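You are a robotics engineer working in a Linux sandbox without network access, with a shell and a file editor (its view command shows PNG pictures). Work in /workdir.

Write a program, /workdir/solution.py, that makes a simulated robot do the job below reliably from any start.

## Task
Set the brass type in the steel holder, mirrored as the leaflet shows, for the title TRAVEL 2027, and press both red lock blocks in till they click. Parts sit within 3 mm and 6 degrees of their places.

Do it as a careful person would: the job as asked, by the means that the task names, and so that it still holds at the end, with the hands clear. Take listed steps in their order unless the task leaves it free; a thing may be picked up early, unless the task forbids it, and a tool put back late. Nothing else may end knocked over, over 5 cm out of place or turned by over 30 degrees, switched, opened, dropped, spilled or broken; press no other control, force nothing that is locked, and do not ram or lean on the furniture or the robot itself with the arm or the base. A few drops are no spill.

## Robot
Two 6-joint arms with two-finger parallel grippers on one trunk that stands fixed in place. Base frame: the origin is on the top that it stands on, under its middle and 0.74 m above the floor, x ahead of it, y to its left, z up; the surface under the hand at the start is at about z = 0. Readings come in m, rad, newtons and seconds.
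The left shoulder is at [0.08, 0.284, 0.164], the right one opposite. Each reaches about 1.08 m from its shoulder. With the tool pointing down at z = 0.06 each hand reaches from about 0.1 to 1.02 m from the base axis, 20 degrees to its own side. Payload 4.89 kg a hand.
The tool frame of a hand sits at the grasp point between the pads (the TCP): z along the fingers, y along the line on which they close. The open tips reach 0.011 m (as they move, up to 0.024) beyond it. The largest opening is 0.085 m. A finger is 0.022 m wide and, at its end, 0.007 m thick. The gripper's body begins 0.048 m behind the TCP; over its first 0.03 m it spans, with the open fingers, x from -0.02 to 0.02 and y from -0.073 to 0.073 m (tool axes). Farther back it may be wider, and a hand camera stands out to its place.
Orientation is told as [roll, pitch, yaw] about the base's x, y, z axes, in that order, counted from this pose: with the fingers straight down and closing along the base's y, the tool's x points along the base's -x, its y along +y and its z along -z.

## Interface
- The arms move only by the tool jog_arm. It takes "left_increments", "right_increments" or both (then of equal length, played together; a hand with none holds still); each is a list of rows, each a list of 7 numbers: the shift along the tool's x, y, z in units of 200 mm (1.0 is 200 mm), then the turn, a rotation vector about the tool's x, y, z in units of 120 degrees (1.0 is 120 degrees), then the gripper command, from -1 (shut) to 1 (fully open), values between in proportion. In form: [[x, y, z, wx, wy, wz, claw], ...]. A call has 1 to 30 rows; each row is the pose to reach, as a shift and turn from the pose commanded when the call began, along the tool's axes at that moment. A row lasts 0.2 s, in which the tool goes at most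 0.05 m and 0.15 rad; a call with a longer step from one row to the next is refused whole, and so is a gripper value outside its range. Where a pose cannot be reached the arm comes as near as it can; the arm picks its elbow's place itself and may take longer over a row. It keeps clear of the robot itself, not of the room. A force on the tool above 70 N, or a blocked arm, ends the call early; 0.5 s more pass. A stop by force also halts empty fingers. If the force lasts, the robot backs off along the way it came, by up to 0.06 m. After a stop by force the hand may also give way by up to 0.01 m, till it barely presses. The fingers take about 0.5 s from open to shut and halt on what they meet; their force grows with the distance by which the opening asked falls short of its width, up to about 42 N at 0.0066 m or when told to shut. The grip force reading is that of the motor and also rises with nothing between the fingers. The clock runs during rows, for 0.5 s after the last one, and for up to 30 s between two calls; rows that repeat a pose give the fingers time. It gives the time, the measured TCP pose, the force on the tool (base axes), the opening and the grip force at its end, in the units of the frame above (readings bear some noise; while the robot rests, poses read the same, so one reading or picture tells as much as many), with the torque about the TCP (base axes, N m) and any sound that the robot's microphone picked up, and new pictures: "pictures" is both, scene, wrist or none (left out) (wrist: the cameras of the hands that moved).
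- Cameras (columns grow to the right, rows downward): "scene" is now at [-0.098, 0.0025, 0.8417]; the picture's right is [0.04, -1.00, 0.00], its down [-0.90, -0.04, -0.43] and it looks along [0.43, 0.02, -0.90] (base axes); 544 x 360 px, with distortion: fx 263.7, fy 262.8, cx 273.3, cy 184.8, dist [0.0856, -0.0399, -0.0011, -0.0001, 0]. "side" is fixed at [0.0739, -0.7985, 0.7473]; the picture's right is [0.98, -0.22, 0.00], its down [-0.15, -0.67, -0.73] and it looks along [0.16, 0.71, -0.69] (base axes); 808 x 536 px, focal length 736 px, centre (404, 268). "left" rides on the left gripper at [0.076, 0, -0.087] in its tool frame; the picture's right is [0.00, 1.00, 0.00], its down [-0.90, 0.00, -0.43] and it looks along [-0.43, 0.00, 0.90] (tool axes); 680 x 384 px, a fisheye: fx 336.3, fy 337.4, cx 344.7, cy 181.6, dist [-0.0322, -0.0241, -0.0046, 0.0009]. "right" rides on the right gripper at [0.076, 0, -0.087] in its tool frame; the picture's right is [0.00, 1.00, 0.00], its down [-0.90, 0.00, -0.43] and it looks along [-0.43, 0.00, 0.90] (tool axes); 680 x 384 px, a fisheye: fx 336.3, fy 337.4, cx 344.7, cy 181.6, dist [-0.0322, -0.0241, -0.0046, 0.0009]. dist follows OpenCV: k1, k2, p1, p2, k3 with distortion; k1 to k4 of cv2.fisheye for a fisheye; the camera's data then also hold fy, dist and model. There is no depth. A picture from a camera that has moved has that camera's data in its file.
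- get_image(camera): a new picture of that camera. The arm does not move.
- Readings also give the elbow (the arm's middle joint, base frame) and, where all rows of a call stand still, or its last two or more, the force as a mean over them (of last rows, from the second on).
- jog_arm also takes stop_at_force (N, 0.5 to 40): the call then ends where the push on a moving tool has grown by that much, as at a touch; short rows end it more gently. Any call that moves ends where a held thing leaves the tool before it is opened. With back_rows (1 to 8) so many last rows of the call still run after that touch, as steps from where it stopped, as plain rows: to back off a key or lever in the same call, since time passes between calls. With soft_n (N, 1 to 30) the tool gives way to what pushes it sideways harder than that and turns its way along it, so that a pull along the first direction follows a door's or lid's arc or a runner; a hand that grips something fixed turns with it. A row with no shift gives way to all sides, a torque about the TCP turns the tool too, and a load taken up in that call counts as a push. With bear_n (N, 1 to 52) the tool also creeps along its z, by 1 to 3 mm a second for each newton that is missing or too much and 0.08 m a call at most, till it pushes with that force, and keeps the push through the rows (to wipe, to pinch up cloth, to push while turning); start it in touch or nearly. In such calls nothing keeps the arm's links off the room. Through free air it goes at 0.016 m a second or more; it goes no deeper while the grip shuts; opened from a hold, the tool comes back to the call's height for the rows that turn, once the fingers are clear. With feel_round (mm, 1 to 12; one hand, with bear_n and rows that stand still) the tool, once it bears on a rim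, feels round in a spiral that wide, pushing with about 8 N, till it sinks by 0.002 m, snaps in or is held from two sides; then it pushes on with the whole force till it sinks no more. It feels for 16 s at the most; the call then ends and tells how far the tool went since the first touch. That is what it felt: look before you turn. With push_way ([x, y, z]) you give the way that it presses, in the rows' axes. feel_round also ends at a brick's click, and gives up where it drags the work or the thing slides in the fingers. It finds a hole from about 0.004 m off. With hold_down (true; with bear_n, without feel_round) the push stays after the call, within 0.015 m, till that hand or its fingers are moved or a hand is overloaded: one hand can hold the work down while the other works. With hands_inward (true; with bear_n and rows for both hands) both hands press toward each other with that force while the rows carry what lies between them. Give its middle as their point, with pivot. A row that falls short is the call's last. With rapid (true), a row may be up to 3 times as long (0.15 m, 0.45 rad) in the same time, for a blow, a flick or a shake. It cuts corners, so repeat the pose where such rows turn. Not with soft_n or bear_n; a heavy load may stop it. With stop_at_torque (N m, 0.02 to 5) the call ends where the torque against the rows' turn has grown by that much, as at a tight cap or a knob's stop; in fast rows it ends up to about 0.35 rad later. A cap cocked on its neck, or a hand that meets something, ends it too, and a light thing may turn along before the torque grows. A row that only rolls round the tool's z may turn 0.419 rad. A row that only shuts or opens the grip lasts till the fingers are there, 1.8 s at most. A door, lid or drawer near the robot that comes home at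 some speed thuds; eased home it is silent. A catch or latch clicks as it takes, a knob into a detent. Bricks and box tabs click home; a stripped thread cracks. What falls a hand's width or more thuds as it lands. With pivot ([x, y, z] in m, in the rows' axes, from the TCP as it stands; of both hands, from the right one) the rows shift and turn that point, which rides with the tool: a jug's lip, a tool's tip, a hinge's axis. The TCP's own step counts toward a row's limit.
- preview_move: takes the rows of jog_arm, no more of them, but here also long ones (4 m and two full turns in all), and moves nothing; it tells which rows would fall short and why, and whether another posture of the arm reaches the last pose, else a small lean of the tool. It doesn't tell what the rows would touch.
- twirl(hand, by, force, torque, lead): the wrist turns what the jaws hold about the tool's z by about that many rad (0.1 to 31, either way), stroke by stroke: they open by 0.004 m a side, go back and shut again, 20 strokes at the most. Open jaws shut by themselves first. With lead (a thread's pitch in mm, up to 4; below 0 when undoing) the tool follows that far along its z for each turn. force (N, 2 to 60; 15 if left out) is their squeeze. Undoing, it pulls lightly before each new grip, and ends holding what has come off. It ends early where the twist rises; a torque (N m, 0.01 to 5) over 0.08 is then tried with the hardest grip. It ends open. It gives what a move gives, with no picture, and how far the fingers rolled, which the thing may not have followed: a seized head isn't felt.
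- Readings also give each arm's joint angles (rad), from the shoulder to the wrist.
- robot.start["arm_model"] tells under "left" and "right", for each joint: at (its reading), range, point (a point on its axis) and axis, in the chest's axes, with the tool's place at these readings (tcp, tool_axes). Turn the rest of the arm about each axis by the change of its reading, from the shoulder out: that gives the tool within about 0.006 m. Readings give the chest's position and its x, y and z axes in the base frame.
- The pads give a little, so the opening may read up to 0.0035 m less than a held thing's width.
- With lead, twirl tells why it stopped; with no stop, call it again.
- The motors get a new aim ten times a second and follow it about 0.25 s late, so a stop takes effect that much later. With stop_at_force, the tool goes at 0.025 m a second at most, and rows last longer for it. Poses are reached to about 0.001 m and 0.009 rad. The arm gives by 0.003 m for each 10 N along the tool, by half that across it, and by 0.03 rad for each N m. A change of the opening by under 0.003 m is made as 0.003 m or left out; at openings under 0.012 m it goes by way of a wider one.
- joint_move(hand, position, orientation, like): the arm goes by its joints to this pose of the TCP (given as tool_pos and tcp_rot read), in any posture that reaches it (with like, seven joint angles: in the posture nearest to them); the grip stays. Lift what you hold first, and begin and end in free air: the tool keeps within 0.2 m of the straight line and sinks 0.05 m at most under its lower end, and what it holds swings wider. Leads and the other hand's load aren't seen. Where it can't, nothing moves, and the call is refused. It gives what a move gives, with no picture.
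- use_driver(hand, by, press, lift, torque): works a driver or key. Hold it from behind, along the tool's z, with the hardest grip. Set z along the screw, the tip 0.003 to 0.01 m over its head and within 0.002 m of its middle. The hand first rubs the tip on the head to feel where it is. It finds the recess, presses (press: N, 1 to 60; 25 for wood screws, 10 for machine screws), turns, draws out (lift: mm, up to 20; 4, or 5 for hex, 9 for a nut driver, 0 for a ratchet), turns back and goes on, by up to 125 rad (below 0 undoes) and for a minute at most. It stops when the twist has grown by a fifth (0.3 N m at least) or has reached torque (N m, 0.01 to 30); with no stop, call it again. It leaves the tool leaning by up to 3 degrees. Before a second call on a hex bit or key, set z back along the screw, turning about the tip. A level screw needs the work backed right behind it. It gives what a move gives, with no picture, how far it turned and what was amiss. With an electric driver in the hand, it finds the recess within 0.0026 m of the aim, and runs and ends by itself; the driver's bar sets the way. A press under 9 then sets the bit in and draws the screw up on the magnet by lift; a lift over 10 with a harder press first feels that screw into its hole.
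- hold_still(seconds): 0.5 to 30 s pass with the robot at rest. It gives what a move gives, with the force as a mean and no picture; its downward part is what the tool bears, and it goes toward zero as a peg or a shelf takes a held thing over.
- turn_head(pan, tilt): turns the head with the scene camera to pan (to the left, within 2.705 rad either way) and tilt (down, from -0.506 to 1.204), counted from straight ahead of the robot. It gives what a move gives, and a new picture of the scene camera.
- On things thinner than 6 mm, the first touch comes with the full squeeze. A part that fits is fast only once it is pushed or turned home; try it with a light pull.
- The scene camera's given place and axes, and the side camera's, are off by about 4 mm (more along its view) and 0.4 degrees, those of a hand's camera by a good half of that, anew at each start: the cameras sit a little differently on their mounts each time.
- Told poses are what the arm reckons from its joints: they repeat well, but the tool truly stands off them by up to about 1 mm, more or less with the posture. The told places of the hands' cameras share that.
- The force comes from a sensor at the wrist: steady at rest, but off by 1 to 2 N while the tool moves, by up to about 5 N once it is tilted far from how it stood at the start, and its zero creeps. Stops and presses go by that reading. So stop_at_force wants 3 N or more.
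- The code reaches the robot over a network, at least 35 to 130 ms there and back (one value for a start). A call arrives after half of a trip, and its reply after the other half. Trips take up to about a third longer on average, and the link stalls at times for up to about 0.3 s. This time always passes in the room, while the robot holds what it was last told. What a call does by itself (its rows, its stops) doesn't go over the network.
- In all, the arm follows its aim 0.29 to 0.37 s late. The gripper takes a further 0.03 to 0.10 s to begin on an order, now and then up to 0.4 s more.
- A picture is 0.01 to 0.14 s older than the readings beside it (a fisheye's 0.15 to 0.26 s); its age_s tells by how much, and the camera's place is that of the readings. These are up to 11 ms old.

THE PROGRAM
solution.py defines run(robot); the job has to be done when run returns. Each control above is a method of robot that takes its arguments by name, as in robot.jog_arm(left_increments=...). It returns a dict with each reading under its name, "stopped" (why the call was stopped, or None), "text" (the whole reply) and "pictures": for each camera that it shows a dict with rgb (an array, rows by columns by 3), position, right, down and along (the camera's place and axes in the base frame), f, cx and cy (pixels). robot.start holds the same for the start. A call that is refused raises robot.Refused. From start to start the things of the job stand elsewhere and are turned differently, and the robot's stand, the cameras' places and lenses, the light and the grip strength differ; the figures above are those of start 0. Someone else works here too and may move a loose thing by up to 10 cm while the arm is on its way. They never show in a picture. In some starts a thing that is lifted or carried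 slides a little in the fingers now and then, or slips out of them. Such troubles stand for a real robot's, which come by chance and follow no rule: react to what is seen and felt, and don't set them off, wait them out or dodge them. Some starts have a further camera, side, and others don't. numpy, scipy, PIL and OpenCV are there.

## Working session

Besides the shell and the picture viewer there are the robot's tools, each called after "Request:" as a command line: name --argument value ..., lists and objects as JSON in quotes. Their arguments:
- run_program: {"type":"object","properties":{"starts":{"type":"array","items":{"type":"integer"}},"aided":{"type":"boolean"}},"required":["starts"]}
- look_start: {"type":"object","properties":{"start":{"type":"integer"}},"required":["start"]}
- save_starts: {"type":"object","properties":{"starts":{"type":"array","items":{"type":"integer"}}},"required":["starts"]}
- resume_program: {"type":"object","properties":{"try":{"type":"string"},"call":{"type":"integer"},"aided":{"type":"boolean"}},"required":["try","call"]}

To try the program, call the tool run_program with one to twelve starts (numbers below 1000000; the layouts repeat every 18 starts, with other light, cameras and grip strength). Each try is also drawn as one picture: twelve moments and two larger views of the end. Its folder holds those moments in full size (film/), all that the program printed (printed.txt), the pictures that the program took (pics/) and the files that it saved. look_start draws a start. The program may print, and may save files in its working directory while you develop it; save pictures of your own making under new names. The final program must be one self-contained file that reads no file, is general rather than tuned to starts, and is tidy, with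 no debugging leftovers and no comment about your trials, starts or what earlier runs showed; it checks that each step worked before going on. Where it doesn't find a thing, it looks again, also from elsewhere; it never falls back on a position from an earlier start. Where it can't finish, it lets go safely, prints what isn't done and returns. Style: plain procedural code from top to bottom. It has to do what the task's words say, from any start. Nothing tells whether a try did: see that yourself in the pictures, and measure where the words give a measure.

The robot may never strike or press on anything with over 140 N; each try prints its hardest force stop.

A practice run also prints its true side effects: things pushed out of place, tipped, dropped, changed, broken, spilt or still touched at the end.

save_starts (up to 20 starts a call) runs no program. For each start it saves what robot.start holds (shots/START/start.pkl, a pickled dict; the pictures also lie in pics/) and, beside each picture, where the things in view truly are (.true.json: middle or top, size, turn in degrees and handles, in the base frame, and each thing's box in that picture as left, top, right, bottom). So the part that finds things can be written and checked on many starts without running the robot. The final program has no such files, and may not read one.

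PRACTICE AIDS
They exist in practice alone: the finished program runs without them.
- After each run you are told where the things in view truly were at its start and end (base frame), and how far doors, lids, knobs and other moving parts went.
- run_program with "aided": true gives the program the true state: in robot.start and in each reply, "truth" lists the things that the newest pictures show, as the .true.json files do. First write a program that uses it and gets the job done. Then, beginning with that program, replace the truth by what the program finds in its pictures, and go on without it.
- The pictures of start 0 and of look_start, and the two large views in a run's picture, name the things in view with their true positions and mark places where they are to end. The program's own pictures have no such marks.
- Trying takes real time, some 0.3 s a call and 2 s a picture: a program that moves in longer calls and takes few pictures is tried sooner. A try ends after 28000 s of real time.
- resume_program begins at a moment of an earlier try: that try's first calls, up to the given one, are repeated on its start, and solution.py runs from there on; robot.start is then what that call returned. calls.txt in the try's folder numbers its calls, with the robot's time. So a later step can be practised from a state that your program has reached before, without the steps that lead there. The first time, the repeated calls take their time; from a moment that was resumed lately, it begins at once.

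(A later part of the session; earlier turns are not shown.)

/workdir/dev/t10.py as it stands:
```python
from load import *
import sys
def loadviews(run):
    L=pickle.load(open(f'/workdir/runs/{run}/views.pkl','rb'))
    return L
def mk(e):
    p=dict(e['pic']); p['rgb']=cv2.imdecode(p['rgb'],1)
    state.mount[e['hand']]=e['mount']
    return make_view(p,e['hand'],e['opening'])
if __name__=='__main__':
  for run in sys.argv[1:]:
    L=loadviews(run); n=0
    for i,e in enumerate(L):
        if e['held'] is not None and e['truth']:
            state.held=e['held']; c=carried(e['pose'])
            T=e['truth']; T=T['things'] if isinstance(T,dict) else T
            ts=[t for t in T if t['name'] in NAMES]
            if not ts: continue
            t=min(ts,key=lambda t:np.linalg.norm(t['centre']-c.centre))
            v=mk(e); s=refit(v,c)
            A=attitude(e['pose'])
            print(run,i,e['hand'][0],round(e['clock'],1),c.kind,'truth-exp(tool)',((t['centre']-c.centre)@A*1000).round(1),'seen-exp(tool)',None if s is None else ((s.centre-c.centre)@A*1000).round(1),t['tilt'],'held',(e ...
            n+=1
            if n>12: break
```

```bash
cd /workdir && sed -n 520,895p solution.py
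```

```text
            rim = side != 0
            if not rim.any():
                continue
            pixels, ahead = project(view, np.array([points[rim], points[rim] + edge[rim]]))
            step = np.linalg.norm(ahead - pixels, axis=1) + 1e-9
            across = (ahead - pixels)[:, ::-1] * [1, -1] * (side[rim] / step)[:, None]
            inner, outer = pixels + offsets * across, pixels - offsets * across
            contrast = (sample(view, channel, inner) - sample(view, channel, outer)).mean(0)
            weight = step * in_sight(view, pixels)
            if channel == "dark":
                weight *= sample(view, "red", pixels) < 1.2
            support += weight @ np.tanh(contrast / 0.4)
            length += weight.sum()
        scores.append(support / max(length, 40))
    return np.mean(scores)


def fit_outline(views, part, blurs, stiffness=20, tipping=False):
    """Refine a part's place and turn about the vertical by its outlines; if asked, its tilt too."""
    steps = [0.4 * MM, 0.4 * MM, 0.6 * MM] + [2 * DEG] * (3 if tipping else 1)
    for blur in blurs:
        simplex = np.vstack([np.zeros(len(steps)), np.diag(steps) * blur])
        options = {"initial_simplex": simplex, "xatol": 1e-3, "fatol": 2e-3, "maxfev": 35 * len(steps)}
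        best = minimize(lambda x: (x[2] * stiffness) ** 2 - outline_score(views, nudged(part, x), blur),
                        simplex[0], method="Nelder-Mead", options=options)
        part = nudged(part, best.x)
    part.score = outline_score(views, part, blurs[-1])
    return part


def best_outlines(views, parts, blur, count):
    return sorted(parts, key=lambda part: -outline_score(views, part, blur))[:count]


def patterned_side(views, part):
    """The direction of the one side of a type that is not plain, which is its face; or None."""
    sides = []
    for axis, normal in [(axis, sign * part.axes[:, axis]) for axis in range(3) for sign in (-1, 1)]:
        middle = part.centre + normal * TYPE_SIZE[axis] / 2
        points = middle + grid(14 * MM, 14 * MM, MM) @ np.roll(part.axes, 2 - axis, 1).T
        spreads = [np.ptp(np.percentile(sample(view, "light", project(view, points)), [15, 85]))
                   for view in views if np.cos(78 * DEG) * np.linalg.norm(camera(view)[0] - middle)
                   < (camera(view)[0] - middle) @ normal]
        sides.append((np.mean(spreads or [0]), normal))
    (second, _), (first, normal) = sorted(sides, key=lambda side: side[0])[-2:]
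    return normal if first > max(0.5, 1.5 * second) else None


def likelihood(part):
    """A fit's score, with a bonus for the ways in which a part mostly comes to rest."""
    return part.score + 0.08 * (slant(part) < DEG) + 0.04 * (part.kind == "lock" and is_upright(part))


def fit_block(views, kind, middle, earlier):
    """The pose of a block whose coloured body is near this middle, however it has come to rest."""
    offset = 6 * MM * (kind == "lock")
    guesses = [new_part(kind, middle - offset * axes[:, 2], axes) for axes in LEVEL_TURNS + ANY_TURNS]
    starts = best_outlines(views, guesses, 6, 5) + [new_part(kind, part.centre, part.axes) for part in earlier]
    fits = [fit_outline(views, start, (6, 3), tipping=True) for start in starts]
    best = best_outlines(views, fits, 3, 1)[0]
    twins = [new_part(kind, best.centre, best.axes @ turn) for turn in QUARTER_TURNS]
    face = patterned_side(views, best) if kind == "brass" else None
    if face is not None:
        fits, twins = [], [twin for twin in twins if twin.axes[:, 2] @ face > 0.9]
    fits += [fit_outline(views, twin, (3,), tipping=True) for twin in best_outlines(views, twins, 3, 6)]
    fits = [fit_outline(views, fit, (1.5,), tipping=True) for fit in best_outlines(views, fits, 2, 3)]
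    best = max(fits, key=lambda fit: fit.score)
    turns = (0, 90 * DEG) if abs(best.axes[2, 2]) > 0.7 else (0,)
    fits = [fit_outline(views, nudged(levelled(best), [0, 0, 0, turn]), (3, 1.5)) for turn in turns]
    if kind == "lock":
        fits += [fit_outline(views, guess, (6, 3, 1.5))
                 for guess in best_outlines(views, filter(is_upright, guesses), 6, 2)]
    return max(fits + [best] if slant(best) > 8 * DEG else fits, key=likelihood)


def on_red_mark(view, pixels, holder):
    x, y, _ = in_holder(holder, on_plane(view, pixels, RIM_Z)).T
    return (abs(x + 72.5 * MM) < 6 * MM) & (abs(abs(y) - 22 * MM) < 11.5 * MM)


def depth_of(point, views, channel):
    """The point on the first view's ray at which the other views see most of that colour."""
    def colour(place):
        around = place + grid(15 * MM, 15 * MM, 3 * MM)
        return sum(sample(view, channel, project(view, around)).mean() for view in views[1:])
    heights = sorted(np.arange(10, 58, 2) * MM, key=lambda z: abs(z - 20 * MM))
    return max((along_ray(views[0], point, z) for z in heights), key=colour)


def find_blocks(views, known, holder, focus=None):
    """Lock blocks and unread types besides the known parts, in all of the views or near the part in focus."""
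    found = []
    for kind, channel, level, least in (("lock", "red", 1.1, 60), ("brass", "brass", 0.55, 130)):
        patches = [(view, pixels[~hidden_by(view, pixels, known) & ~on_red_mark(view, pixels, holder)])
                   for view in views for pixels in blobs(view, channel, level, least)]
        tried = []
        for view, pixels in sorted(patches, key=lambda patch: -len(patch[1])):
            pixels = pixels[~hidden_by(view, pixels, found)] if len(pixels) else pixels
            if len(pixels) < least:
                continue
            points = on_plane(view, pixels, 20 * MM)
            short, long = extents(points)
            if short < (4 * MM if kind == "lock" else 10 * MM) or long > 90 * MM:
                continue
            count = 1 if long < 42 * MM else 2
            for point in kmeans(points, count, seed=0)[0]:
                if (not views_of([view], point) or any(apart(point, other) < 9 * MM for other in tried)
                        or focus and apart(point, focus.centre) > 50 * MM):
                    continue
                tried.append(point)
                near = [view] + [other for other in views_of(views, point) if other is not view][:3]
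                fit = fit_block(near, kind, depth_of(point, near, channel), [focus] if focus else [])
                # Red print on the leaflet is told from a block by its height and its poor fit.
                highest, enough = (48 * MM, 0.3) if fit.centre[0] < LEAFLET_X else (8 * MM, 0.45)
                if fit.score > enough and -12 * MM < foot_of(fit) < highest:
                    found.append(fit)
    return [part for part in best_of(found) if not any(overlap(part, other) for other in known)]


# ---------------------------------------------------------------- moving the working arm
# Only one arm works at a time; the other waits behind the robot. A pose is the TCP's x, y, z,
# the tool's yaw (counted on past a full turn, as the wrist must turn) and its lean as a level
# rotation vector. At yaw 0 the camera is on the side toward -x.

FINGERS_DOWN = np.diag([-1.0, 1.0, -1.0])
CAMERA_IN_TOOL = np.array([75.7, 0, -87]) * MM
FINGER_TIP = 24 * MM
FULLY_OPEN = 85 * MM
LANE_X, CARRY_Z = 0.22, 0.097
BESIDE_BASE, BASE_RIM = 0.13, 13 * MM


def begin(robot):
    vars(state).update(robot=robot, readings=dict(robot.start), hand="left", held=None, sounds=[],
                       aim={}, opening={}, mount={}, holder={}, loose=[], placed=[], surveys=0,
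                       surveyed=None, spots=list(SET_DOWN_SPOTS), failed_grasps=[], setbacks=[])
    for hand in SIDE:
        state.hand = hand
        joints = reading("joint angles")
        state.aim[hand] = measured_pose(SIDE[hand] * (joints[6] - joints[0]))
        state.opening[hand] = FULLY_OPEN
        state.mount[hand] = np.zeros(6)


def reading(name):
    return np.array(state.readings[f"{state.hand}_{name}"])


def aim():
    return state.aim[state.hand].copy()


def other_hand():
    return "left" if state.hand == "right" else "right"


def arm_base(hand):
    return np.array([0.06, 0.42 * SIDE[hand], 0])


def tool_pose(position, yaw, lean=0.0):
    """A pose that leans about the fingers' closing line; above 0 the camera comes on top."""
    return np.r_[position, yaw, lean * about_z(yaw)[:2, 1]]


def shifted(pose, shift):
    return pose + np.r_[shift, 0, 0, 0]


def raised(pose, rise):
    """The pose this much higher. Beside the arm's own base the way up first leads out past its rim."""
    beside = apart(pose, arm_base(state.hand)) < BESIDE_BASE + FINGER_TIP
    return shifted(pose, UP * rise + beside * about_z(pose[3])[:, 0] * min(rise, BASE_RIM))


def attitude(pose):
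    return about([pose[4], pose[5], 0]) @ about_z(pose[3]) @ FINGERS_DOWN


def measured_pose(near_yaw=None):
    near_yaw = aim()[3] if near_yaw is None else near_yaw
    turn = Rotation.from_euler("xyz", reading("tcp_rot")).as_matrix()
    lean = np.cross(UP, turn[:, 2])
    lean /= np.sinc(np.arccos(min(turn[2, 2], 1)) / np.pi)
    yaw = near_yaw + wrap(heading((about(-lean) @ turn)[:, 0]) - near_yaw)
    return np.r_[reading("tool_pos"), yaw, lean[:2]]


def wrist_of(pose):
    return pose[:3] - 0.242 * attitude(pose)[:, 2]


def middle_yaw(pose):
    """The yaw at which the wrist stands in the middle of its range near this pose."""
    reach = wrist_of(pose) - arm_base(state.hand)
    return heading(reach) + SIDE[state.hand] * np.arcsin(min(1, 0.134 / np.hypot(*reach[:2])))


def round_base(start, end):
    """Stops from one pose to another that keep the wrist away from the arm's own base."""
    stops = [start]
    for pose in np.linspace(start, end, 6)[1:-1]:
        reach = wrist_of(pose) - arm_base(state.hand)
        short = 0.27 - np.hypot(*reach[:2])
        if short > 10 * MM:
            stops.append(shifted(pose, about_z(heading(reach))[:, 0] * short))
    return stops + [end]


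def route(goal):
    """Stops on the way to a goal. Long moves and turns are made in the free lane over the trays."""
    start, goal = aim(), goal.copy()
    goal[3] = middle_yaw(goal) + wrap(goal[3] - middle_yaw(goal))
    if np.linalg.norm(goal[3:] - start[3:]) < 0.3 and apart(start, goal) < 0.1:
        return [goal]
    side, stops = SIDE[state.hand], []
    for end in (start, goal):
        above = np.r_[end[:2], max(end[2], CARRY_Z), end[3:]]
        lane = tool_pose([LANE_X, side * np.clip(side * end[1], -0.27, 0.16), above[2]], 0)
        lane[3] = np.clip(end[3], middle_yaw(lane) - 2.9, middle_yaw(lane) + 2.9)
        stops += round_base(lane, above) + [goal] if stops else round_base(above, lane)
    return stops


def path_through(stops, step=0.04, turn=0.14, start=None):
    path = [aim() if start is None else start]
    for stop in stops:
        change = stop - path[-1]
        count = max(np.linalg.norm(change[:3]) / step, np.linalg.norm(change[3:]) / turn)
        path += list(np.linspace(path[-1], stop, int(np.ceil(count - 1e-6)) + 1)[1:])
    return path[1:] or path


def increments(path):
    """The path as rows for jog_arm, with turns counted on past half a turn."""
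    start, axes = aim(), attitude(aim())
    rows, last = [], np.array([0, 0, 0, 1.0])
    for pose in path:
        quaternion = Rotation.from_matrix(axes.T @ attitude(pose)).as_quat()
        last = quaternion if quaternion @ last >= 0 else -quaternion
        sine = np.linalg.norm(last[:3]) + 1e-12
        turn = last[:3] / sine * 2 * np.arctan2(sine, last[3])
        rows.append(np.r_[(pose - start)[:3] @ axes / 0.2, turn / (120 * DEG),
                          2 * state.opening[state.hand] / FULLY_OPEN - 1].tolist())
    return {state.hand + "_increments": rows}


def can_reach(goal, spare=7 * MM):
    """Whether the arm can take the route to the goal, with room to spare all round on its way down."""
    drop = max(0, CARRY_Z - goal[2])
    *lead, above = route(raised(goal, drop))
    path = path_through(lead, 0.3, 1.2)
    path += path_through([above], start=path[-1])
    goal = np.r_[goal[:3], above[3:]]
    path += [shifted(raised(goal, max(0, drop - 6 * MM * i)), about_z(90 * DEG * i)[:, 0] * spare)
             for i in range(int(drop / (6 * MM)) + 5)]
    try:
        return "every row is in reach" in state.robot.preview_move(**increments(path[-30:]))["text"]
    except state.robot.Refused:
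        return False


def jog(path, **options):
    """Play up to 20 poses, keep the readings and notice a part that has left the fingers."""
    start = aim()
    try:
        reply = state.robot.jog_arm(**increments(path), **options)
    except state.robot.Refused as refusal:
        raise Hitch(f"a move was refused ({refusal})")
    state.readings.update(reply)
    state.sounds += [line for line in reply["text"].splitlines() if line.startswith("heard:")]
    state.aim[state.hand] = path[-1]
    if "bear_n" in options:
        state.aim[state.hand] = measured_pose()
    elif reply["stopped"]:
        way = np.concatenate([np.linspace(a, b, 100) for a, b in zip([start] + path, path)])
        joints = reading("joint angles")
        now = measured_pose(SIDE[state.hand] * (joints[6] - joints[0]))
        misses = np.linalg.norm((way - now) * [1, 1, 1, 0.05, 0.05, 0.05], axis=1)
        state.aim[state.hand] = way[misses.argmin()] if misses.min() < 1.5 * MM else now
    if state.held and reading("width") < KNOB_WIDTH - 5 * MM:
        state.held = None
        raise Hitch("a part slipped out of the fingers")
    if reply["stopped"] and not {"stop_at_force", "bear_n"} & set(options):
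        raise Hitch(f"the arm was stopped ({reply['stopped']})")


def move(stops, picture=False):
    """Go through free air and come to rest; if asked, give the hand camera's view from there."""
    goal = stops[-1]
    for way in (stops, [goal]):
        path = path_through(way) + [goal] * 2
        while len(path) > 20:
            jog(path[:18])
            path = path[18:]
        jog(path, **({"pictures": "wrist"} if picture else {}))
        state.aim[state.hand] = measured_pose()
        if np.linalg.norm((aim() - goal)[:3]) < 2.5 * MM:
            return hand_view() if picture else None
    raise Hitch("a pose was out of reach")


def hand_view():
    """The newest picture, placed by the tool's pose so that what is seen and reached agree."""
    place = aim()[:3] + attitude(aim()) @ CAMERA_IN_TOOL
    picture = dict(state.readings["pictures"][state.hand], position=place)
    return make_view(picture, state.hand, reading("width"))


def look_from(pose):
    return move(route(pose), picture=True)


def touch(goal, force=4, step=5 * MM):
    """Go straight toward a pose until something is met; give the way that was left."""
    jog(path_through([goal], max(step, np.linalg.norm((goal - aim())[:3]) / 19)), stop_at_force=force)
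    if np.linalg.norm((measured_pose() - aim())[:3]) > 3.5 * MM:
        state.aim[state.hand] = measured_pose()
    return np.linalg.norm((goal - aim())[:3])


def rise_to(z):
    rise = z - aim()[2]
    if rise > 2 * MM:
        move([raised(aim(), min(rise, BASE_RIM)), raised(aim(), rise)])


def set_fingers(opening):
    state.opening[state.hand] = opening
    jog([aim()])


def on_arc(pan):
    """The pose high above the table that the arm has when its first joint points this way."""
    return tool_pose(arm_base(state.hand) + about_z(pan) @ [0.35, -SIDE[state.hand] * 0.134, 0.5], pan)


def lane_entry():
    side = SIDE[state.hand]
    return tool_pose([LANE_X, side * 0.08, 0.16], -side * 0.7)


def swing(pan):
    """Stops that raise the arm and swing it, high above everything, to this turn of its first joint."""
    stops = route(lane_entry()) if aim()[2] < 0.2 else [shifted(aim(), UP * max(0, 0.4 - aim()[2]))]
    start = middle_yaw(stops[-1])
    return stops + [on_arc(turn) for turn in np.linspace(start, pan, int(abs(pan - start) / 0.105) + 2)]


def park():
    move(swing(SIDE[state.hand] * 2.88))


def unpark():
    move(swing(lane_entry()[3]) + [lane_entry()])


def change_hands():
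    park()
    state.hand = other_hand()
    unpark()


def within_reach(hand, wrist):
    return 0.25 < apart(wrist, arm_base(hand)) < 0.91


def suits(hand, point):
    """Whether a hand can work at this point. Close by an arm's base, and beyond it, only that arm can."""
    near, far = sorted(SIDE, key=lambda side: apart(point, arm_base(side)))
    if apart(point, arm_base(near)) < BESIDE_BASE or not within_reach(far, point):
        return hand == near
    return within_reach(hand, point)


# ---------------------------------------------------------------- looking for things
```

```bash
cd /workdir && sed -n 895,1220p solution.py
```

```text
# ---------------------------------------------------------------- looking for things

# Where the tool stands for each of four views, as its lead over the point looked at and its height.
WIDE_STANCES = [(0.033, CARRY_Z), (0.017, 0.15)] * 2
CLOSE_STANCES = [(-0.01, CARRY_Z)] * 4
# Near its own base the tool leans outward, and stands this far outward and sideways of the point.
LEANING_STANCES = [(0.05, -0.055), (0.045, 0), (0.09, 0), (0.05, 0.055)]
HAND_CORNERS = np.array([[100, 0, -87], [0, 73, -48], [0, -73, -48], [0, 40, 20], [0, -40, 20],
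                         [50, 0, -290], [-50, 0, -290], [0, 50, -290], [0, -50, -290]]) * MM


def slots():
    """Kind and centre, in the holder's frame, of each place in the order of the leaflet."""
    return [SimpleNamespace(kind=kind, centre=np.array(
                [-CHANNEL_END + 12 * MM, y, FLOOR_Z + LOCK_SIZE[2] / 2] if kind == "lock" else
                [CHANNEL_END - (i + 0.5) * TYPE_SIZE[0], y, FLOOR_Z + TYPE_SIZE[2] / 2]))
            for y, kinds in ROWS for i, kind in enumerate(kinds)]


def holder_now():
    """The holder as the working hand measured it; the arms differ by a millimetre or so."""
    return state.holder.get(state.hand, state.holder.get(other_hand()))


def part_in(slot, holder):
    return new_part(slot.kind, on_holder(holder, slot.centre), about_z(holder[2]))


def placed_parts():
    return [part_in(slot, holder_now()) for slot in state.placed]


def hand_room(pose):
    """How far the hand, its camera and the wrist stay from the leaflet, the mast's clamp and the other arm."""
    x, y, z = (pose[:3] + HAND_CORNERS @ attitude(pose).T).T
    leaflet = LEAFLET_X + 0.5 * z - x + np.maximum(0, abs(y) - 0.33)
    clamp = np.max([x - 0.07, abs(y) - 0.028, z - 0.2], axis=0)
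    other_arm = np.maximum(apart([x, y], arm_base(other_hand())) - 0.09, z - 0.25)
    return np.min([leaflet, clamp, other_arm])


def lane_views(variant):
    """Views along the lane, from the holder out past the far tray; variants look from elsewhere."""
    way = -SIDE[state.hand]
    x, z, yaw = [(LANE_X, 0.135, 90), (0.13, 0.135, 90), (0.25, 0.17, -40), (0.23, 0.17, 170)][variant % 4]
    poses = [tool_pose([x, way * y, z], way * yaw * DEG) for y in np.arange(-0.14, 0.43, 0.08)]
    poses.append(tool_pose([x, way * 0.5, z + 0.015], way * 90 * DEG, -15 * DEG))
    return [look_from(pose) for pose in poses if can_reach(pose)]


def inward(point):
    """The level direction from a point toward the open middle of the table."""
    return about_z(heading(np.array([0.2, np.clip(point[1], -0.2, 0.2)]) - point[:2]))[:, 0]


def views_around(point, stances):
    """Views of a point from four sides; where there is no room, from nearer the table's middle."""
    middle = middle_yaw(tool_pose([point[0], point[1], 0.1], 0))
    turns = np.array([2.3, 0.8, -0.8, -2.3]) * (1 if aim()[3] > middle else -1)
    foot, base, views = np.r_[point[:2], 0], arm_base(state.hand), []
    for yaw, (lead, z), leaning in zip(middle + turns, stances, LEANING_STANCES):
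        stance = tool_pose(foot + about_z(yaw) @ [lead, 0, z], yaw)
        poses = [shifted(stance, (inward(point) + UP / 2) * retreat) for retreat in (0, 0.03, 0.06, 0.09)]
        if apart(point, base) < 0.2:
            outward = heading(foot - base)
            poses.insert(0, tool_pose(foot + about_z(outward) @ np.r_[leaning, CARRY_Z], outward, 30 * DEG))
        for pose in poses:
            if hand_room(pose) > 0.02 and can_reach(pose):
                views.append(look_from(pose))
                break
    return views


def locate_holder(views):
    """Find the holder and measure it; a hand's first measurement also calibrates its camera."""
    for variant in range(5):
        holder = find_holder(views)
        views = [] if holder is None else views_around(holder, WIDE_STANCES)
        for start in (holder, find_holder(views)) if views else ():
            if start is None:
                continue
            mount = state.mount[state.hand]
            covers = [part_in(slot, start) for slot in state.placed]
            fit = fit_holder(views, start, [6, 4, 3, 2, 1.2, 1], covers, len(views) > 2 and not mount.any())
            if fit.share > 0.55:
                other = state.holder.get(other_hand(), fit.holder)
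                if apart(other, fit.holder) > 3 * MM or abs(wrap(other[2] - fit.holder[2])) > 1.5 * DEG:
                    del state.holder[other_hand()]
                state.holder[state.hand] = fit.holder
                return
            state.mount[state.hand] = mount
        if find_holder(views) is None:
            views = lane_views(variant)
    raise Hitch("the holder was not found")


def holder_in(view, cover):
    """The holder as a close view shows it, if that is where it was measured; else None."""
    fit = fit_holder([view], holder_now(), [3, 2, 1.2], placed_parts() + [cover])
    return fit.holder if fit.share > 0.35 else None


def on_its_support(part):
    """The part at the height of the surface it stands on; not sure, if that is none of the known ones."""
    drop = min(np.array(RESTING_HEIGHTS) - foot_of(part), key=abs)
    part.sure = abs(drop) < 2 * MM and slant(part) < DEG
    return nudged(part, [0, 0, drop, 0]) if part.sure else part


def take_stock(views, focus=None):
    """Note anew the loose parts in these views, or those near the part in focus, and the holder if it has moved."""
    holder = find_holder(views)
    if state.hand not in state.holder or holder is not None and apart(holder, holder_now()) > 5 * MM:
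        locate_holder(views)
    placed = placed_parts()
    kept = [part for part in state.loose if len(views_of(views, part.centre, 38 * DEG)) < 2
            or focus and apart(part.centre, focus.centre) > 30 * MM]
    known = placed + [part for part in kept if part.sure]
    types = read_types(views, known, focus)
    blocks = find_blocks(views, types + (placed + kept if focus else known), holder_now(), focus)
    seen = [on_its_support(part) for part in types + blocks if not any(overlap(part, p) for p in placed)]
    for part in seen:
        part.sure &= (part.kind in GLYPHS and suits(state.hand, part.centre)
                      and len(views_of(views, part.centre, 43 * DEG)) > 1)
    state.loose = first_of([part for part in seen if part.sure] + kept + seen)


def survey():
    """Look over the working hand's part of the table."""
    state.opening[state.hand] = FULLY_OPEN
    state.surveys += 1
    take_stock(lane_views((state.surveys - 1) // 2))
    state.surveyed = state.hand


def examine(part):
    """Look at a part closely from all sides, and note it as it is then seen."""
    state.opening[state.hand] = 0.06
    views = views_around(part.centre, CLOSE_STANCES)
    if len(views) < 2:
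        return hand_over(part)
    forget(part)
    take_stock(views, part)
    found = min(state.loose, key=lambda other: apart(other.centre, part.centre), default=None)
    if found is None or apart(found.centre, part.centre) > 25 * MM:
        raise Hitch(f"the {part.kind} is not where it was seen")
    found.sure = True


def forget(part):
    state.loose = [other for other in state.loose if other is not part]


def refit(view, part):
    """The part as one close view shows it at its known height, or None if it is not there.

    An unread type that shows too little of its brass outline is tried with each glyph."""
    if part.kind in GLYPHS:
        starts = [nudged(part, np.r_[shift, 0]) for shift in grid(7.5 * MM, 7.5 * MM, 2.5 * MM).reshape(-1, 3)]
        differs = glyph_comparison(view, part)
        fit = fit_glyph([view], min(starts, key=lambda start: np.sum(differs(start) ** 2)), 3000)
        return fit if fit.score > 0.75 else None
    fit = fit_outline([view], part, (6, 3, 1.5), 500)
    if fit.score > 0.28:
        return fit
    reads = [refit(view, new_part(kind, part.centre, part.axes)) for kind in GLYPHS if part.kind == "brass"]
    return max(filter(None, reads), key=lambda read: read.score, default=None)


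def shows_in_place(view, part):
    """Whether the view shows the part just where it should be."""
    seen = refit(view, part)
    return seen is not None and apart(seen.centre, part.centre) < 2.5 * MM and (
        part.kind == "lock" or abs(heading((seen.axes @ part.axes.T)[:, 0])) < 5 * DEG)


# ---------------------------------------------------------------- taking and putting down

HOVER = 50 * MM
ABOVE_ALL = 47 * MM
PAD_SHIFT = 3 * MM
KNOB_RISE = 11 * MM
FINGER_POINTS = np.array([[x, y, FINGER_TIP / MM - up] for x in (-12, -6, 0, 6, 12)
                          for y in (1, 4.5, 8, 11.5) for up in range(0, 51, 10)]) * MM
SET_DOWN_SPOTS = [np.array([x, side * y, 0]) * MM for side in (1, -1) for x, y in
                  [(70, 145), (70, 205), (25, 180), (70, 120), (70, 175), (40, 205), (70, 230), (25, 232), (70, 100)]]


def by_knob(part, lean):
    """Whether the fingers take a lock straight by its round knob, as leaning ones have to."""
    return part.kind == "lock" and is_upright(part) and lean != 0


def corner_dip(lean):
    """How far the lower corner of a leaning finger's tip lies under its middle."""
    return 11 * MM * abs(np.sin(lean))


def grasp_pose(part, yaw, lean=0.0, shift=0.0, rise=0.0):
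    """The pose whose finger tips reach to the middle of a type or of a lock's base, shifted ahead and up."""
    ahead = about_z(yaw)[:, 0]
    base = -6.5 * MM * part.axes[:, 2] if part.kind == "lock" else 1.5 * MM * UP
    rise += corner_dip(lean) if by_knob(part, lean) else min(base[2], 1.5 * MM)
    pose = tool_pose(part.centre + ahead * (base @ ahead + shift) + UP * rise, yaw, lean)
    return shifted(pose, -FINGER_TIP * attitude(pose)[:, 2])


def tips_of(pose):
    return pose[:3] + FINGER_TIP * attitude(pose)[:, 2]


def bite(part, pose, lean):
    """How far the fingers reach down a part's steep sides: with their lower corner, or along the middle of a knob."""
    corners = (corners_of(part) - tips_of(pose)) @ about_z(pose[3])
    depth = min(corners[across > across.max() - 8 * MM, 2].max() for across in (corners[:, 1], -corners[:, 1]))
    return depth + (corners[:, 0].mean() * np.tan(lean) if by_knob(part, lean) else corner_dip(lean))


def width_across(part, yaw):
    return abs(about_z(yaw)[:, 1] @ part.axes) @ size_of(part)


def crowding(part, grasp):
    """How much of the fingers would meet the holder or other parts, or has failed in this grasp before."""
    finger = FINGER_POINTS + [0, width_across(part, grasp[3]) / 2, 0]
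    points = grasp[:3] + np.vstack([finger, finger * [1, -1, 1]]) @ attitude(grasp).T
    x, y, z = in_holder(holder_now(), points).T
    body, handle = (abs(x) < 79 * MM) & (abs(y) < 48 * MM), (abs(x) < 11 * MM) & (abs(y - 70 * MM) < 30 * MM)
    met = (body | handle) & (z < RIM_Z - 4 * MM)
    for other in state.loose + placed_parts():
        if not overlap(other, part) and apart(other.centre, part.centre) < 0.06:
            met |= (abs((points - other.centre) @ other.axes) < size_of(other) / 2).all(1)
    return met.sum() + 6 * sum(apart(failed, grasp) < 12 * MM and abs(np.sin(failed[3] - grasp[3])) < 0.3
                               for failed in state.failed_grasps)


def carried(pose):
    """The held part as it is with the tool at this pose."""
    part, axes = state.held, attitude(pose)
    return new_part(part.kind, pose[:3] + axes @ part.centre, axes @ part.axes)


def shut_on(part, width):
    set_fingers(0)
    if not KNOB_WIDTH - 2.2 * MM < reading("width") < width + 2.2 * MM:
        raise Hitch(f"the fingers did not close on the {part.kind} as they should")


def reach_down(start, grasp):
    """Lower the tool to the height of the grasp, or to just above what the fingers meet, such as a tray's edge."""
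    if touch(np.r_[start[:2], grasp[2:]]) > 0.5 * MM:
        jog([shifted(aim(), UP * 0.7 * MM)])


def pick(part, yaw, lean=0.0, shift=0.0, rise=0.0):
    """Look at the part once more from just above, take it and lift it.

    From straight above a lock is held by its round knob, once a grip on its base has squared it up."""
    width = KNOB_WIDTH if by_knob(part, lean) else width_across(part, yaw)
    state.opening[state.hand] = width + (7 * MM if part.kind in GLYPHS else 10 * MM)
    grasp = grasp_pose(part, yaw, lean, shift, rise)
    state.failed_grasps.append(grasp)
    seen = refit(look_from(raised(grasp, HOVER)), part)
    forget(part)
    if seen is None:
        raise Hitch(f"the {part.kind} is not where it was seen")
    yaw = aim()[3] + wrap(yaw - aim()[3]) + heading((seen.axes @ part.axes.T)[:, 0])
    grasp = grasp_pose(seen, yaw, lean, shift, rise)
    above = raised(grasp, max(22 * MM, ABOVE_ALL - tips_of(grasp)[2]))
    move([above])
    reach_down(above, grasp)
    if apart(above, grasp) > MM:
        touch(np.r_[grasp_pose(seen, yaw, lean, min(shift, -3 * MM))[:2], aim()[2:]], step=3 * MM)
        reach_down(aim(), grasp)
    if bite(seen, aim(), lean) < 3.5 * MM or (aim() - grasp)[:3] @ about_z(yaw)[:, 0] > 5 * MM:
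        raise Hitch(f"the fingers met something beside the {part.kind}")
    shut_on(part, max(width, TYPE_SIZE[1]))
    if part.kind == "lock" and is_upright(part) and not lean:
        set_fingers(width + 5 * MM)
        move([shifted(grasp, UP * KNOB_RISE)])
        shut_on(part, KNOB_WIDTH)
    state.failed_grasps.pop()
    pose = measured_pose()
    centre = (seen.centre - pose[:3]) @ attitude(pose) * [1, 0, 1]
    state.held = new_part(part.kind, centre, attitude(grasp).T @ seen.axes)
    rise_to(max(CARRY_Z, aim()[2] + 30 * MM))


def let_go(room=7 * MM):
    state.held = None
    set_fingers(min(reading("width") + room, FULLY_OPEN))


def free_spots():
    """Places behind the trays with nothing near; the arm has most room at those across from its base."""
    def is_free(spot):
        x, y, _ = in_holder(holder_now(), spot)
        return (not (abs(x) < 0.115 and -0.085 < y < 0.13)
                and all(apart(spot, part.centre) > 50 * MM for part in state.loose))
    return sorted(filter(is_free, state.spots), key=lambda spot: SIDE[state.hand] * spot[1] > 0)


def set_down(yaws, lean):
    """Put the held part on a free spot, with the tool at the first of the yaws that it can reach."""
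    for spot, yaw in [(spot, yaw) for spot in free_spots() for yaw in yaws]:
        pose = tool_pose([0, 0, 0], yaw, lean)
        pose = shifted(pose, spot - carried(pose).centre + UP * half_height(carried(pose)))
        if can_reach(pose):
            stops = route(shifted(pose, UP * HOVER))
            move(stops + [shifted(stops[-1], -UP * (HOVER - 32 * MM))])
            if touch(shifted(stops[-1], -UP * (HOVER + 8 * MM)), step=4 * MM) > 18 * MM:
                state.spots = [other for other in state.spots if apart(other, spot) > 40 * MM]
                raise Hitch("the spot to put a part down is taken")
            part = levelled(carried(measured_pose()))
            part.centre[2], part.sure = half_height(part), False
            let_go(12 * MM)
            state.loose.append(part)
            return rise_to(CARRY_Z)
    raise Hitch("no free spot to put a part down is in reach")


def is_set_down(part):
    return any(apart(part.centre, spot) < 25 * MM for spot in SET_DOWN_SPOTS) and foot_of(part) < 4 * MM


def open_directions():
```

```bash
cd /workdir && sed -n 1220,1533p solution.py
```

```text
def open_directions():
    """Directions in which the hand has room to lean at the set-down spots, the best first."""
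    return SIDE[state.hand] * np.array([5, 25, -15, 45]) * DEG


def setbacks(part):
    """How often the part could not be taken where it is."""
    return sum(apart(part.centre, place) < 30 * MM for place in state.failed_grasps + state.setbacks)


def hand_over(part):
    """Note a setback with the part, and leave it to the other hand if that may do better."""
    state.setbacks.append(part.centre)
    if suits(other_hand(), part.centre) or setbacks(part) > 3:
        part.offered = True
        change_hands()


def move_aside(part):
    """Take a part in the best way that can be reached and put it where there is room all round.

    Close by its own base an arm has to lean outward. Poor grasps are tried only after setbacks."""
    def drawbacks(yaw, lean, shift, rise):
        pose = grasp_pose(part, yaw, lean, shift, rise)
        if bite(part, pose, lean) < 3.7 * MM or not within_reach(state.hand, wrist_of(pose)):
            return np.inf
        skew = 0 if by_knob(part, lean) else np.arccos(min(1, abs(about_z(yaw)[:, 1] @ part.axes).max()))
        return (4 * crowding(part, pose) + 25 * skew + 10 * abs(lean) + (0.6 + 3 * skew) * abs(shift) / MM
                + 0.5 * (abs(rise) + max(0, 0.02 - hand_room(pose))) / MM)
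    level_axis = part.axes[:, abs(part.axes[2]).argmin()]
    grasps = [(drawbacks(yaw, lean, shift, rise), yaw, lean, shift, rise)
              for yaw in heading(level_axis) + np.arange(0, 360, 10) * DEG
              for lean in np.array([0, 12, -12, 24, -24, 36, 44, 52]) * DEG
              for shift in np.array([0, 4, -4, 8, -8]) * MM
              for rise in np.array([0, 7, -4, -8] if slant(part) > 15 * DEG else [0]) * MM]
    limit, spare = 18 * 1.6 ** setbacks(part), max(7 - 2 * setbacks(part), 3) * MM
    for cost, yaw, lean, shift, rise in sorted(grasps):
        if cost < limit and can_reach(grasp_pose(part, yaw, lean, shift, rise), spare):
            pick(part, yaw, lean, shift, rise)
            axes = levelled(part).axes
            front = axes[:, 2] if abs(axes[2, 2]) < 0.5 else axes[:, 0]
            turns = [direction + half for half in (0, np.pi) for direction in open_directions()]
            return set_down([yaw + turn - heading(front) for turn in turns] + turns, lean)
    hand_over(part)


def turn_up(part):
    """Bring a lying, tilted or unread part one step nearer to standing face up."""
    if is_set_down(part) and slant(part) < DEG and not is_upright(part):
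        face_down = part.axes[2, 2] < -0.5
        yaws = heading(part.axes[:, 0]) + np.array([0, np.pi]) if face_down else [heading(part.axes[:, 2])]
        for yaw in yaws:
            grasp = grasp_pose(part, yaw, 50 * DEG)
            if np.cos(yaw - open_directions()[0]) > 0.6 and crowding(part, grasp) < 8 and can_reach(grasp):
                pick(part, yaw, 50 * DEG)
                return set_down(open_directions() + np.pi, -30 * DEG)
    move_aside(part)


# ---------------------------------------------------------------- setting the holder

DROP_GAP = 4 * MM


def pose_for(slot, holder):
    """The tool pose that puts the held part into the channel, a small gap short of its slot."""
    pose = tool_pose([0, 0, 0], holder[2] - heading(carried(tool_pose([0, 0, 0], 0)).axes[:, 0]))
    return shifted(pose, on_holder(holder, slot.centre - [DROP_GAP, 0, 0]) - carried(pose).centre)


def take_for(part, slot):
    """Pick the part up so that it can go straight into the slot; False if there is no such way."""
    ways = [part] + [nudged(part, [0, 0, 0, np.pi])] * (part.kind in SAME_BOTH_WAYS)
    short_of_slot = nudged(part_in(slot, holder_now()), np.r_[-DROP_GAP * about_z(holder_now()[2])[:, 0], 0])
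    plans = []
    for way, half in [(way, half) for way in ways for half in (0, np.pi)]:
        yaw, shift = heading(way.axes[:, 0]) + half, -PAD_SHIFT * np.cos(half)
        take, put = grasp_pose(way, yaw, 0, shift), grasp_pose(short_of_slot, holder_now()[2] + half, 0, shift)
        room = min(hand_room(take), hand_room(put), 0.04)
        twist = max(abs(wrap(pose[3] - middle_yaw(pose))) for pose in (take, put))
        if crowding(way, take) < 2 and twist < 2.97:
            plans.append((twist - 100 * room, way, yaw, shift, take, put))
    for _, way, yaw, shift, take, put in sorted(plans, key=lambda plan: plan[0]):
        if can_reach(take) and can_reach(put):
            part.axes = way.axes
            pick(part, yaw, 0, shift)
            return True
    return False


def look_at_slot(slot):
    """Hold the part over its slot, check its seat in the fingers and measure the holder."""
    for located in (False, True):
        above = pose_for(slot, holder_now())
        above[2] = CARRY_Z
        view = look_from(above)
        if not shows_in_place(view, carried(aim())):
            raise Hitch(f"the {slot.kind} has shifted in the fingers")
        holder = holder_in(view, carried(aim()))
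        if holder is not None or located:
            return holder_now() if holder is None else holder
        locate_holder([view])


def lower_into_channel(floor):
    """Lower the tool to about this height; what lands on the rim feels for the channel."""
    touch(shifted(aim(), UP * (floor - 1.5 * MM - aim()[2])))
    for _ in range(2):
        if floor + 5 * MM < aim()[2] < floor + 14 * MM:
            jog([aim()], bear_n=8, feel_round=3)
    if aim()[2] > floor + 5 * MM:
        raise Hitch("it did not go into the channel")


def slide_up(goal, along, forces):
    """Slide the held part along the row until it meets its neighbour, which is at about the goal."""
    for force in forces:
        left = (goal - aim())[:3] @ along
        if left > 0.8 * MM:
            touch(shifted(aim(), along * (left + 2 * MM)), force, 1.5 * MM)
    if (goal - aim())[:3] @ along > 3 * MM:
        raise Hitch("something is in the way in the channel")


def insert(slot):
    """Put the held part into its channel, close up to its neighbour."""
    holder = look_at_slot(slot)
    along = about_z(holder[2])[:, 0]
    seat = pose_for(slot, holder)
    seat[3] = aim()[3] + wrap(seat[3] - aim()[3])
    move([shifted(seat, UP * 27 * MM)])
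    state.sounds.clear()
    if slot.kind == "lock":
        # The lock has a millimetre to spare on each side, so it feels for the row above the rim.
        short = touch(shifted(seat, UP * 13 * MM))
        if short > 5 * MM:
            raise Hitch("something is in the way over the channel")
        if short > 0.5 * MM:
            jog([shifted(aim(), UP * 2 * MM)])
        slide_up(shifted(seat, along * (DROP_GAP + MM)), along, [4])
        jog([shifted(aim(), -along * 0.9 * MM)])
        lower_into_channel(seat[2])
    else:
        lower_into_channel(seat[2])
        jog([shifted(aim(), UP * 0.8 * MM)])
        slide_up(shifted(seat, along * DROP_GAP), along, [4, 9])
    let_go()
    if slot.kind == "lock":
        press_lock(slot)
    else:
        check_seat(slot, holder)
    state.placed.append(slot)


def check_seat(slot, holder):
    """Rise from a type that was let go, and see that it stands in its place."""
    view = move([np.r_[aim()[:2], CARRY_Z - 10 * MM, aim()[3:]]], picture=True)
    if holder_in(view, part_in(slot, holder)) is None:
        locate_holder([view])
        holder = holder_now()
    if not shows_in_place(view, part_in(slot, holder)):
        raise Hitch("it does not sit in its place")


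def clicked():
    return any("snap" in sound or "click" in sound for sound in state.sounds)


def press_lock(slot):
    """Press the lock's knob with the shut fingers, harder and harder until it clicks."""
    knob = part_in(slot, holder_now()).centre + UP * (LOCK_SIZE[2] / 2 + FINGER_TIP)
    poses = [tool_pose(knob - about_z(holder_now()[2])[:, 0] * 2 * MM, holder_now()[2] + half) for half in (0, np.pi)]
    home = min(poses, key=lambda pose: abs(wrap(pose[3] - aim()[3])) + 10 * (hand_room(pose) < 0.01))
    state.setbacks.append(knob)
    rise_to(home[2] + 14 * MM)
    set_fingers(0)
    move(route(shifted(home, UP * 14 * MM)))
    touch(shifted(aim(), -UP * 18 * MM), step=2 * MM)
    if not -2 * MM < aim()[2] - home[2] < 8 * MM:
        raise Hitch("it does not sit in the channel")
    for force in (15, 30, 42, 52):
        if not clicked():
            jog([aim()] * 6, bear_n=force)
    if not clicked():
        raise Hitch("it did not click")


def get_clear():
    """Get clear of everything, with an empty hand; an arm that is hemmed in rises on a slant."""
    if aim()[2] > 0.25:
        unpark()
    if not state.held and state.opening[state.hand] == 0:
        let_go(10 * MM)
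    try:
        rise_to(CARRY_Z)
    except Hitch:
        move([shifted(raised(aim(), CARRY_Z - aim()[2]), inward(aim()) * 15 * MM)])
    if state.held:
        lean = aim()[4:] @ about_z(aim()[3])[:2, 1]
        set_down([direction + half for half in (0, np.pi) for direction in open_directions()], lean)


def is_on_holder(part):
    x, y, _ = in_holder(holder_now(), part.centre)
    return abs(x) < 88 * MM and abs(y) < 57 * MM and part.centre[2] > 20 * MM


def sits_in(part, slot):
    """Whether a part is in this slot already. A lock stands a little proud until it is pressed."""
    wanted = part_in(slot, holder_now())
    if part.kind != slot.kind or apart(part.centre, wanted.centre) > 2.5 * MM:
        return False
    if slot.kind == "lock":
        return part.centre[2] < wanted.centre[2] + 6.5 * MM and part.axes[2, 2] > 0.96 and setbacks(part) < 2
    turn = heading((part.axes @ wanted.axes.T)[:, 0])
    return (part.centre[2] < wanted.centre[2] + 3.5 * MM
            and (abs(np.sin(turn)) if slot.kind in SAME_BOTH_WAYS else abs(turn)) < 5 * DEG)


def next_step(slot):
    """Do the next thing that brings a part into this slot."""
    def effort(part):
        return (not is_set_down(part), not suits(state.hand, part.centre), not part.sure, -part.score)
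    parts = [part for part in state.loose if setbacks(part) < 7]
    in_the_way = [part for part in parts if is_on_holder(part)]
    ready = [part for part in parts if part.kind == slot.kind and is_upright(part)]
    lying = [part for part in parts if part.kind == ("lock" if slot.kind == "lock" else "brass")]
    part = min(in_the_way or ready or lying, key=effort, default=None)
    if state.hand not in state.holder or part is None and state.surveyed != state.hand:
        survey()
    elif part is None or suits(other_hand(), part.centre) and not suits(state.hand, part.centre) and not part.offered:
        change_hands()
    elif not part.sure:
        examine(part)
    elif sits_in(part, slot):
        if slot.kind == "lock":
            press_lock(slot)
        forget(part)
        state.placed.append(slot)
    elif part.kind == "brass" or not is_upright(part):
        turn_up(part)
    elif part.kind == slot.kind and take_for(part, slot):
        insert(slot)
    elif is_set_down(part) and not part.offered:
        hand_over(part)
    else:
        move_aside(part)


def fill(slot):
    """Take steps until the slot is filled; after a hitch, look round the place where it happened."""
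    count, hitches, scene = len(state.placed), 0, None
    state.surveys, state.failed_grasps, state.setbacks = 0, [], []
    for _ in range(80):
        if len(state.placed) > count or hitches > 12 or state.surveys > 10:
            break
        try:
            get_clear()
            if scene is not None:
                state.opening[state.hand] = FULLY_OPEN
                take_stock(views_around(scene, WIDE_STANCES))
            scene = None
            next_step(slot)
        except TROUBLES as hitch:
            print(f"Hitch with the {slot.kind}: {hitch}.")
            hitches += 1
            scene = aim()[:3] if aim()[2] < 0.25 and scene is None else None
            state.surveyed = None
    return len(state.placed) > count


def proof_read():
    """Look over the holder once more, and tell of any part that does not show in its place."""
    state.opening[state.hand] = FULLY_OPEN
    views = views_around(holder_now(), WIDE_STANCES)
    for part in placed_parts():
        if not any(shows_in_place(view, part) for view in views_of(views, part.centre)):
            print(f"Not sure: the {part.kind} does not show in its place.")


def release():
    """Get the hand empty and clear; a part for which there is no spot is put down where the hand is."""
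    try:
        get_clear()
    except Hitch:
        if state.held:
            touch(shifted(aim(), -UP * aim()[2]))
            let_go()
        rise_to(CARRY_Z)


def attempt(action):
    for _ in range(3):
        try:
            return action()
        except TROUBLES as hitch:
            print(f"Hitch: {hitch}.")


def run(robot):
    begin(robot)
    state.hand = "left"
    attempt(park)
    state.hand = "right"
    attempt(unpark)
    for slot in slots():
        if not fill(slot):
            break
    attempt(release)
    if state.placed:
        attempt(proof_read)
    attempt(park)
    for slot in slots()[len(state.placed):]:
        print(f"Not done: the {slot.kind} is not set.")
```

```bash
cd /workdir && cat dev/tail.py; echo ------; cat dev/load.py; echo ------; cat dev/ed.py; echo -----; cat dev/t45.py; ls runs/039_start213/pics | head -20
```

```text
# ================= development only =================
import pickle as _pk, time as _tm
_log=[]
_print=print; _trace=None
def print(*a,**k):
    global _trace
    _trace=_trace or open('trace.txt','w'); _print(*a,file=_trace,flush=True)
    if str(a[0]).startswith(('Hitch','Not ','real')) or 'DROP' in str(a[0]): _print('%.0f'%state.readings['clock'],*a)
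np.set_printoptions(suppress=True)
def _f(x):
    if isinstance(x,SimpleNamespace):
        if hasattr(x,'axes'): return '%s%s y%.1f up%s s%.2f'%(x.kind,(x.centre*1000).round(1),np.degrees(heading(x.axes[:,0] if abs(x.axes[2,2])>.5 else x.axes[:,2])),x.axes[2].round(1),x.score)+('' if x.sure else '?')
        if hasattr(x,'share'): return 'H%s %.2f n%d sh%.2f'%((x.holder[:2]*1000).round(1),np.degrees(x.holder[2]),x.count,x.share)
        if hasattr(x,'kind'): return 'slot:'+x.kind
        return 'view'
    if isinstance(x,np.ndarray): return str((x[:3]*1000).round(1))
    if isinstance(x,(list,tuple)): return '['+', '.join(_f(i) for i in x)+']' if x and not hasattr(x[0],'picture') else '%d views'%len(x)
    if isinstance(x,float): return '%.4f'%x
    return str(x)[:80]
def _wrap(name,before=True,after=False):
    fn=globals()[name]
    def w(*a,**k):
        if before: print('%6.1f %s %s(%s)'%(state.readings['clock'],state.hand[0],name,', '.join(_f(x) for x in a)),flush=True)
        r=fn(*a,**k)
        if after: print('%6.1f %s   %s(%s) -> %s'%(state.readings['clock'],state.hand[0],name,'' if before else ', '.join(_f(x) for x in a),_f(r)),flush=True)
        return r
    globals()[name]=w
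for n in ['survey','locate_holder','pick','set_down','move_aside','turn_up','insert','change_hands','press_lock','hand_over']: _wrap(n)
for n in ['refit','touch']: _wrap(n,False,True)
_wrap('examine')
_ts=take_stock
def take_stock(v,m=None):
    old=list(state.loose); _ts(v,m); print('%6.1f   stock %d views'%(state.readings['clock'],len(v)),_f([p for p in state.loose if not any(p is o or np.linalg.norm(p.centre-o.centre)<.003 and p.kind==o.kind for o in old)]),'gone',[o.kind for o in old if not any(overlap(p,o) for p in state.loose)])
_fh=fit_holder
def fit_holder(v,h,r,*a,**k):
    o=_fh(v,h,r,*a,**k)
    if r[0]!=4: print('         fit_holder',len(v),_f(o),'d',((o.holder-h)*1000).round(1),(state.mount[state.hand]*1000).round(1) if len(v)>1 else '')
    return o
_mv=make_view
def make_view(p,h,o):
    _log.append(dict(pic={**p,'rgb':cv2.imencode('.png',p['rgb'])[1]},hand=h,opening=o,clock=state.readings['clock'],mount=state.mount[h],truth=state.readings.get('truth'),pose=aim(),held=state.held))
    return _mv(p,h,o)
_calls=[]
_jog=jog
def jog(path,**o):
    try: r=_jog(path,**o)
    finally:
        R=state.readings
        _calls.append((R['clock'],state.hand,path[-1],reading('tool_pos'),reading('tcp_rot'),reading('width'),reading('wrist_force'),o,R['stopped'],R['text'][-600:] if R['stopped'] else '',R.get('truth') if 'pictures' in o else None))
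        if 'bear_n' in o or 'heard' in R['text'] or (R['stopped'] and 'changed by as much' not in R['stopped']):
            print('%6.1f     jog'%R['clock'],o,(reading('tool_pos')*1000).round(1),'w',reading('width'),str(R['stopped'])[:150],[l for l in R['text'].splitlines() if l.startswith('heard')])
    return r
_run=run
def run(robot):
    t0=_tm.time()
    try: _run(robot)
    finally:
        print('real',_tm.time()-t0); _pk.dump(_log,open('views.pkl','wb')); _pk.dump(_calls,open('jogs.pkl','wb'))
------
import pickle,time,sys,glob,os
exec(''.join(open(f).read() for f in sorted(glob.glob('/workdir/src/[a-z]_*.py'))))
from sheet import sheet
state.mount={h:np.zeros(6) for h in SIDE}
NAMES={'letter t type':'T','letter r type':'R','letter a type':'A','letter v type':'V','letter e type':'E','letter l type':'L','diamond type':'diamond','figure two type':'2','figure nought type':'0','figure seven type':'7','red lock block':'lock'}
def compare(parts,T,verbose=False):
    out=[]
    for p in parts:
        t=min([t for t in T if t['name'] in NAMES],key=lambda t:apart(t['centre'],p.centre))
        d=(p.centre-t['centre'])*1000; k=NAMES[t['name']]
        e=np.degrees(wrap(heading(p.axes[:,0] if is_upright(p) else p.axes[:,2])-np.radians(t['yaw'])))
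        if k in SAME_BOTH_WAYS and not t['tilt']: e=(e+90)%180-90
        bad=np.linalg.norm(d)>3 or abs(e)>2.5 or (k!=p.kind and not t['tilt']) or (t['tilt']==0)!=is_upright(p) or p.score<(0.88 if p.kind in GLYPHS else 0.6)
        if bad or verbose: print('    ','BAD' if bad else '   ',p.kind,k,t['tilt'],p.centre.round(3),'err',d.round(1),round(e,1),'up',p.axes[2].round(1),'score',round(p.score,2))
        out.append(id(t))
    return out
------
def sub(f,a,b,n=1):
    s=open(f).read(); assert s.count(a)>=1,(f,a); 
    if n==1: assert s.count(a)==1,(f,a,s.count(a))
    open(f,'w').write(s.replace(a,b))
A,B,C,D=['/workdir/src/'+n for n in ('a_head.py','b_vision.py','c_motion.py','d_task.py')]
-----
from t10 import *
for run,t,c,y,tilt in (('031_start56',330.6,[212.6,30.5,34.6],-79.8,None),('030_start44',477.4,[212.9,.6,34.4],173.2,None)):
    L=loadviews(run); i=min(range(len(L)),key=lambda i:abs(L[i]['clock']-t))
    vs=[mk(e) for e in L[i-4:i]]; state.hand=L[i]['hand']
    p=read_types(vs,[],new_part('brass',np.array(c)/1000,np.eye(3)))
    p=min(p,key=lambda q:apart(q.centre,np.array(c)/1000))
    r=refit(mk(L[i]),p); print(p.kind,p.centre,p.score,'->',r and (r.kind,r.centre,r.score))
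000_left.json
000_left.png
000_right.json
000_right.png
000_scene.json
000_scene.png
000_side.json
000_side.png
008_right.json
008_right.png
010_right.json
010_right.png
012_right.json
012_right.png
015_right.json
015_right.png
017_right.json
017_right.png
019_right.json
019_right.png
```

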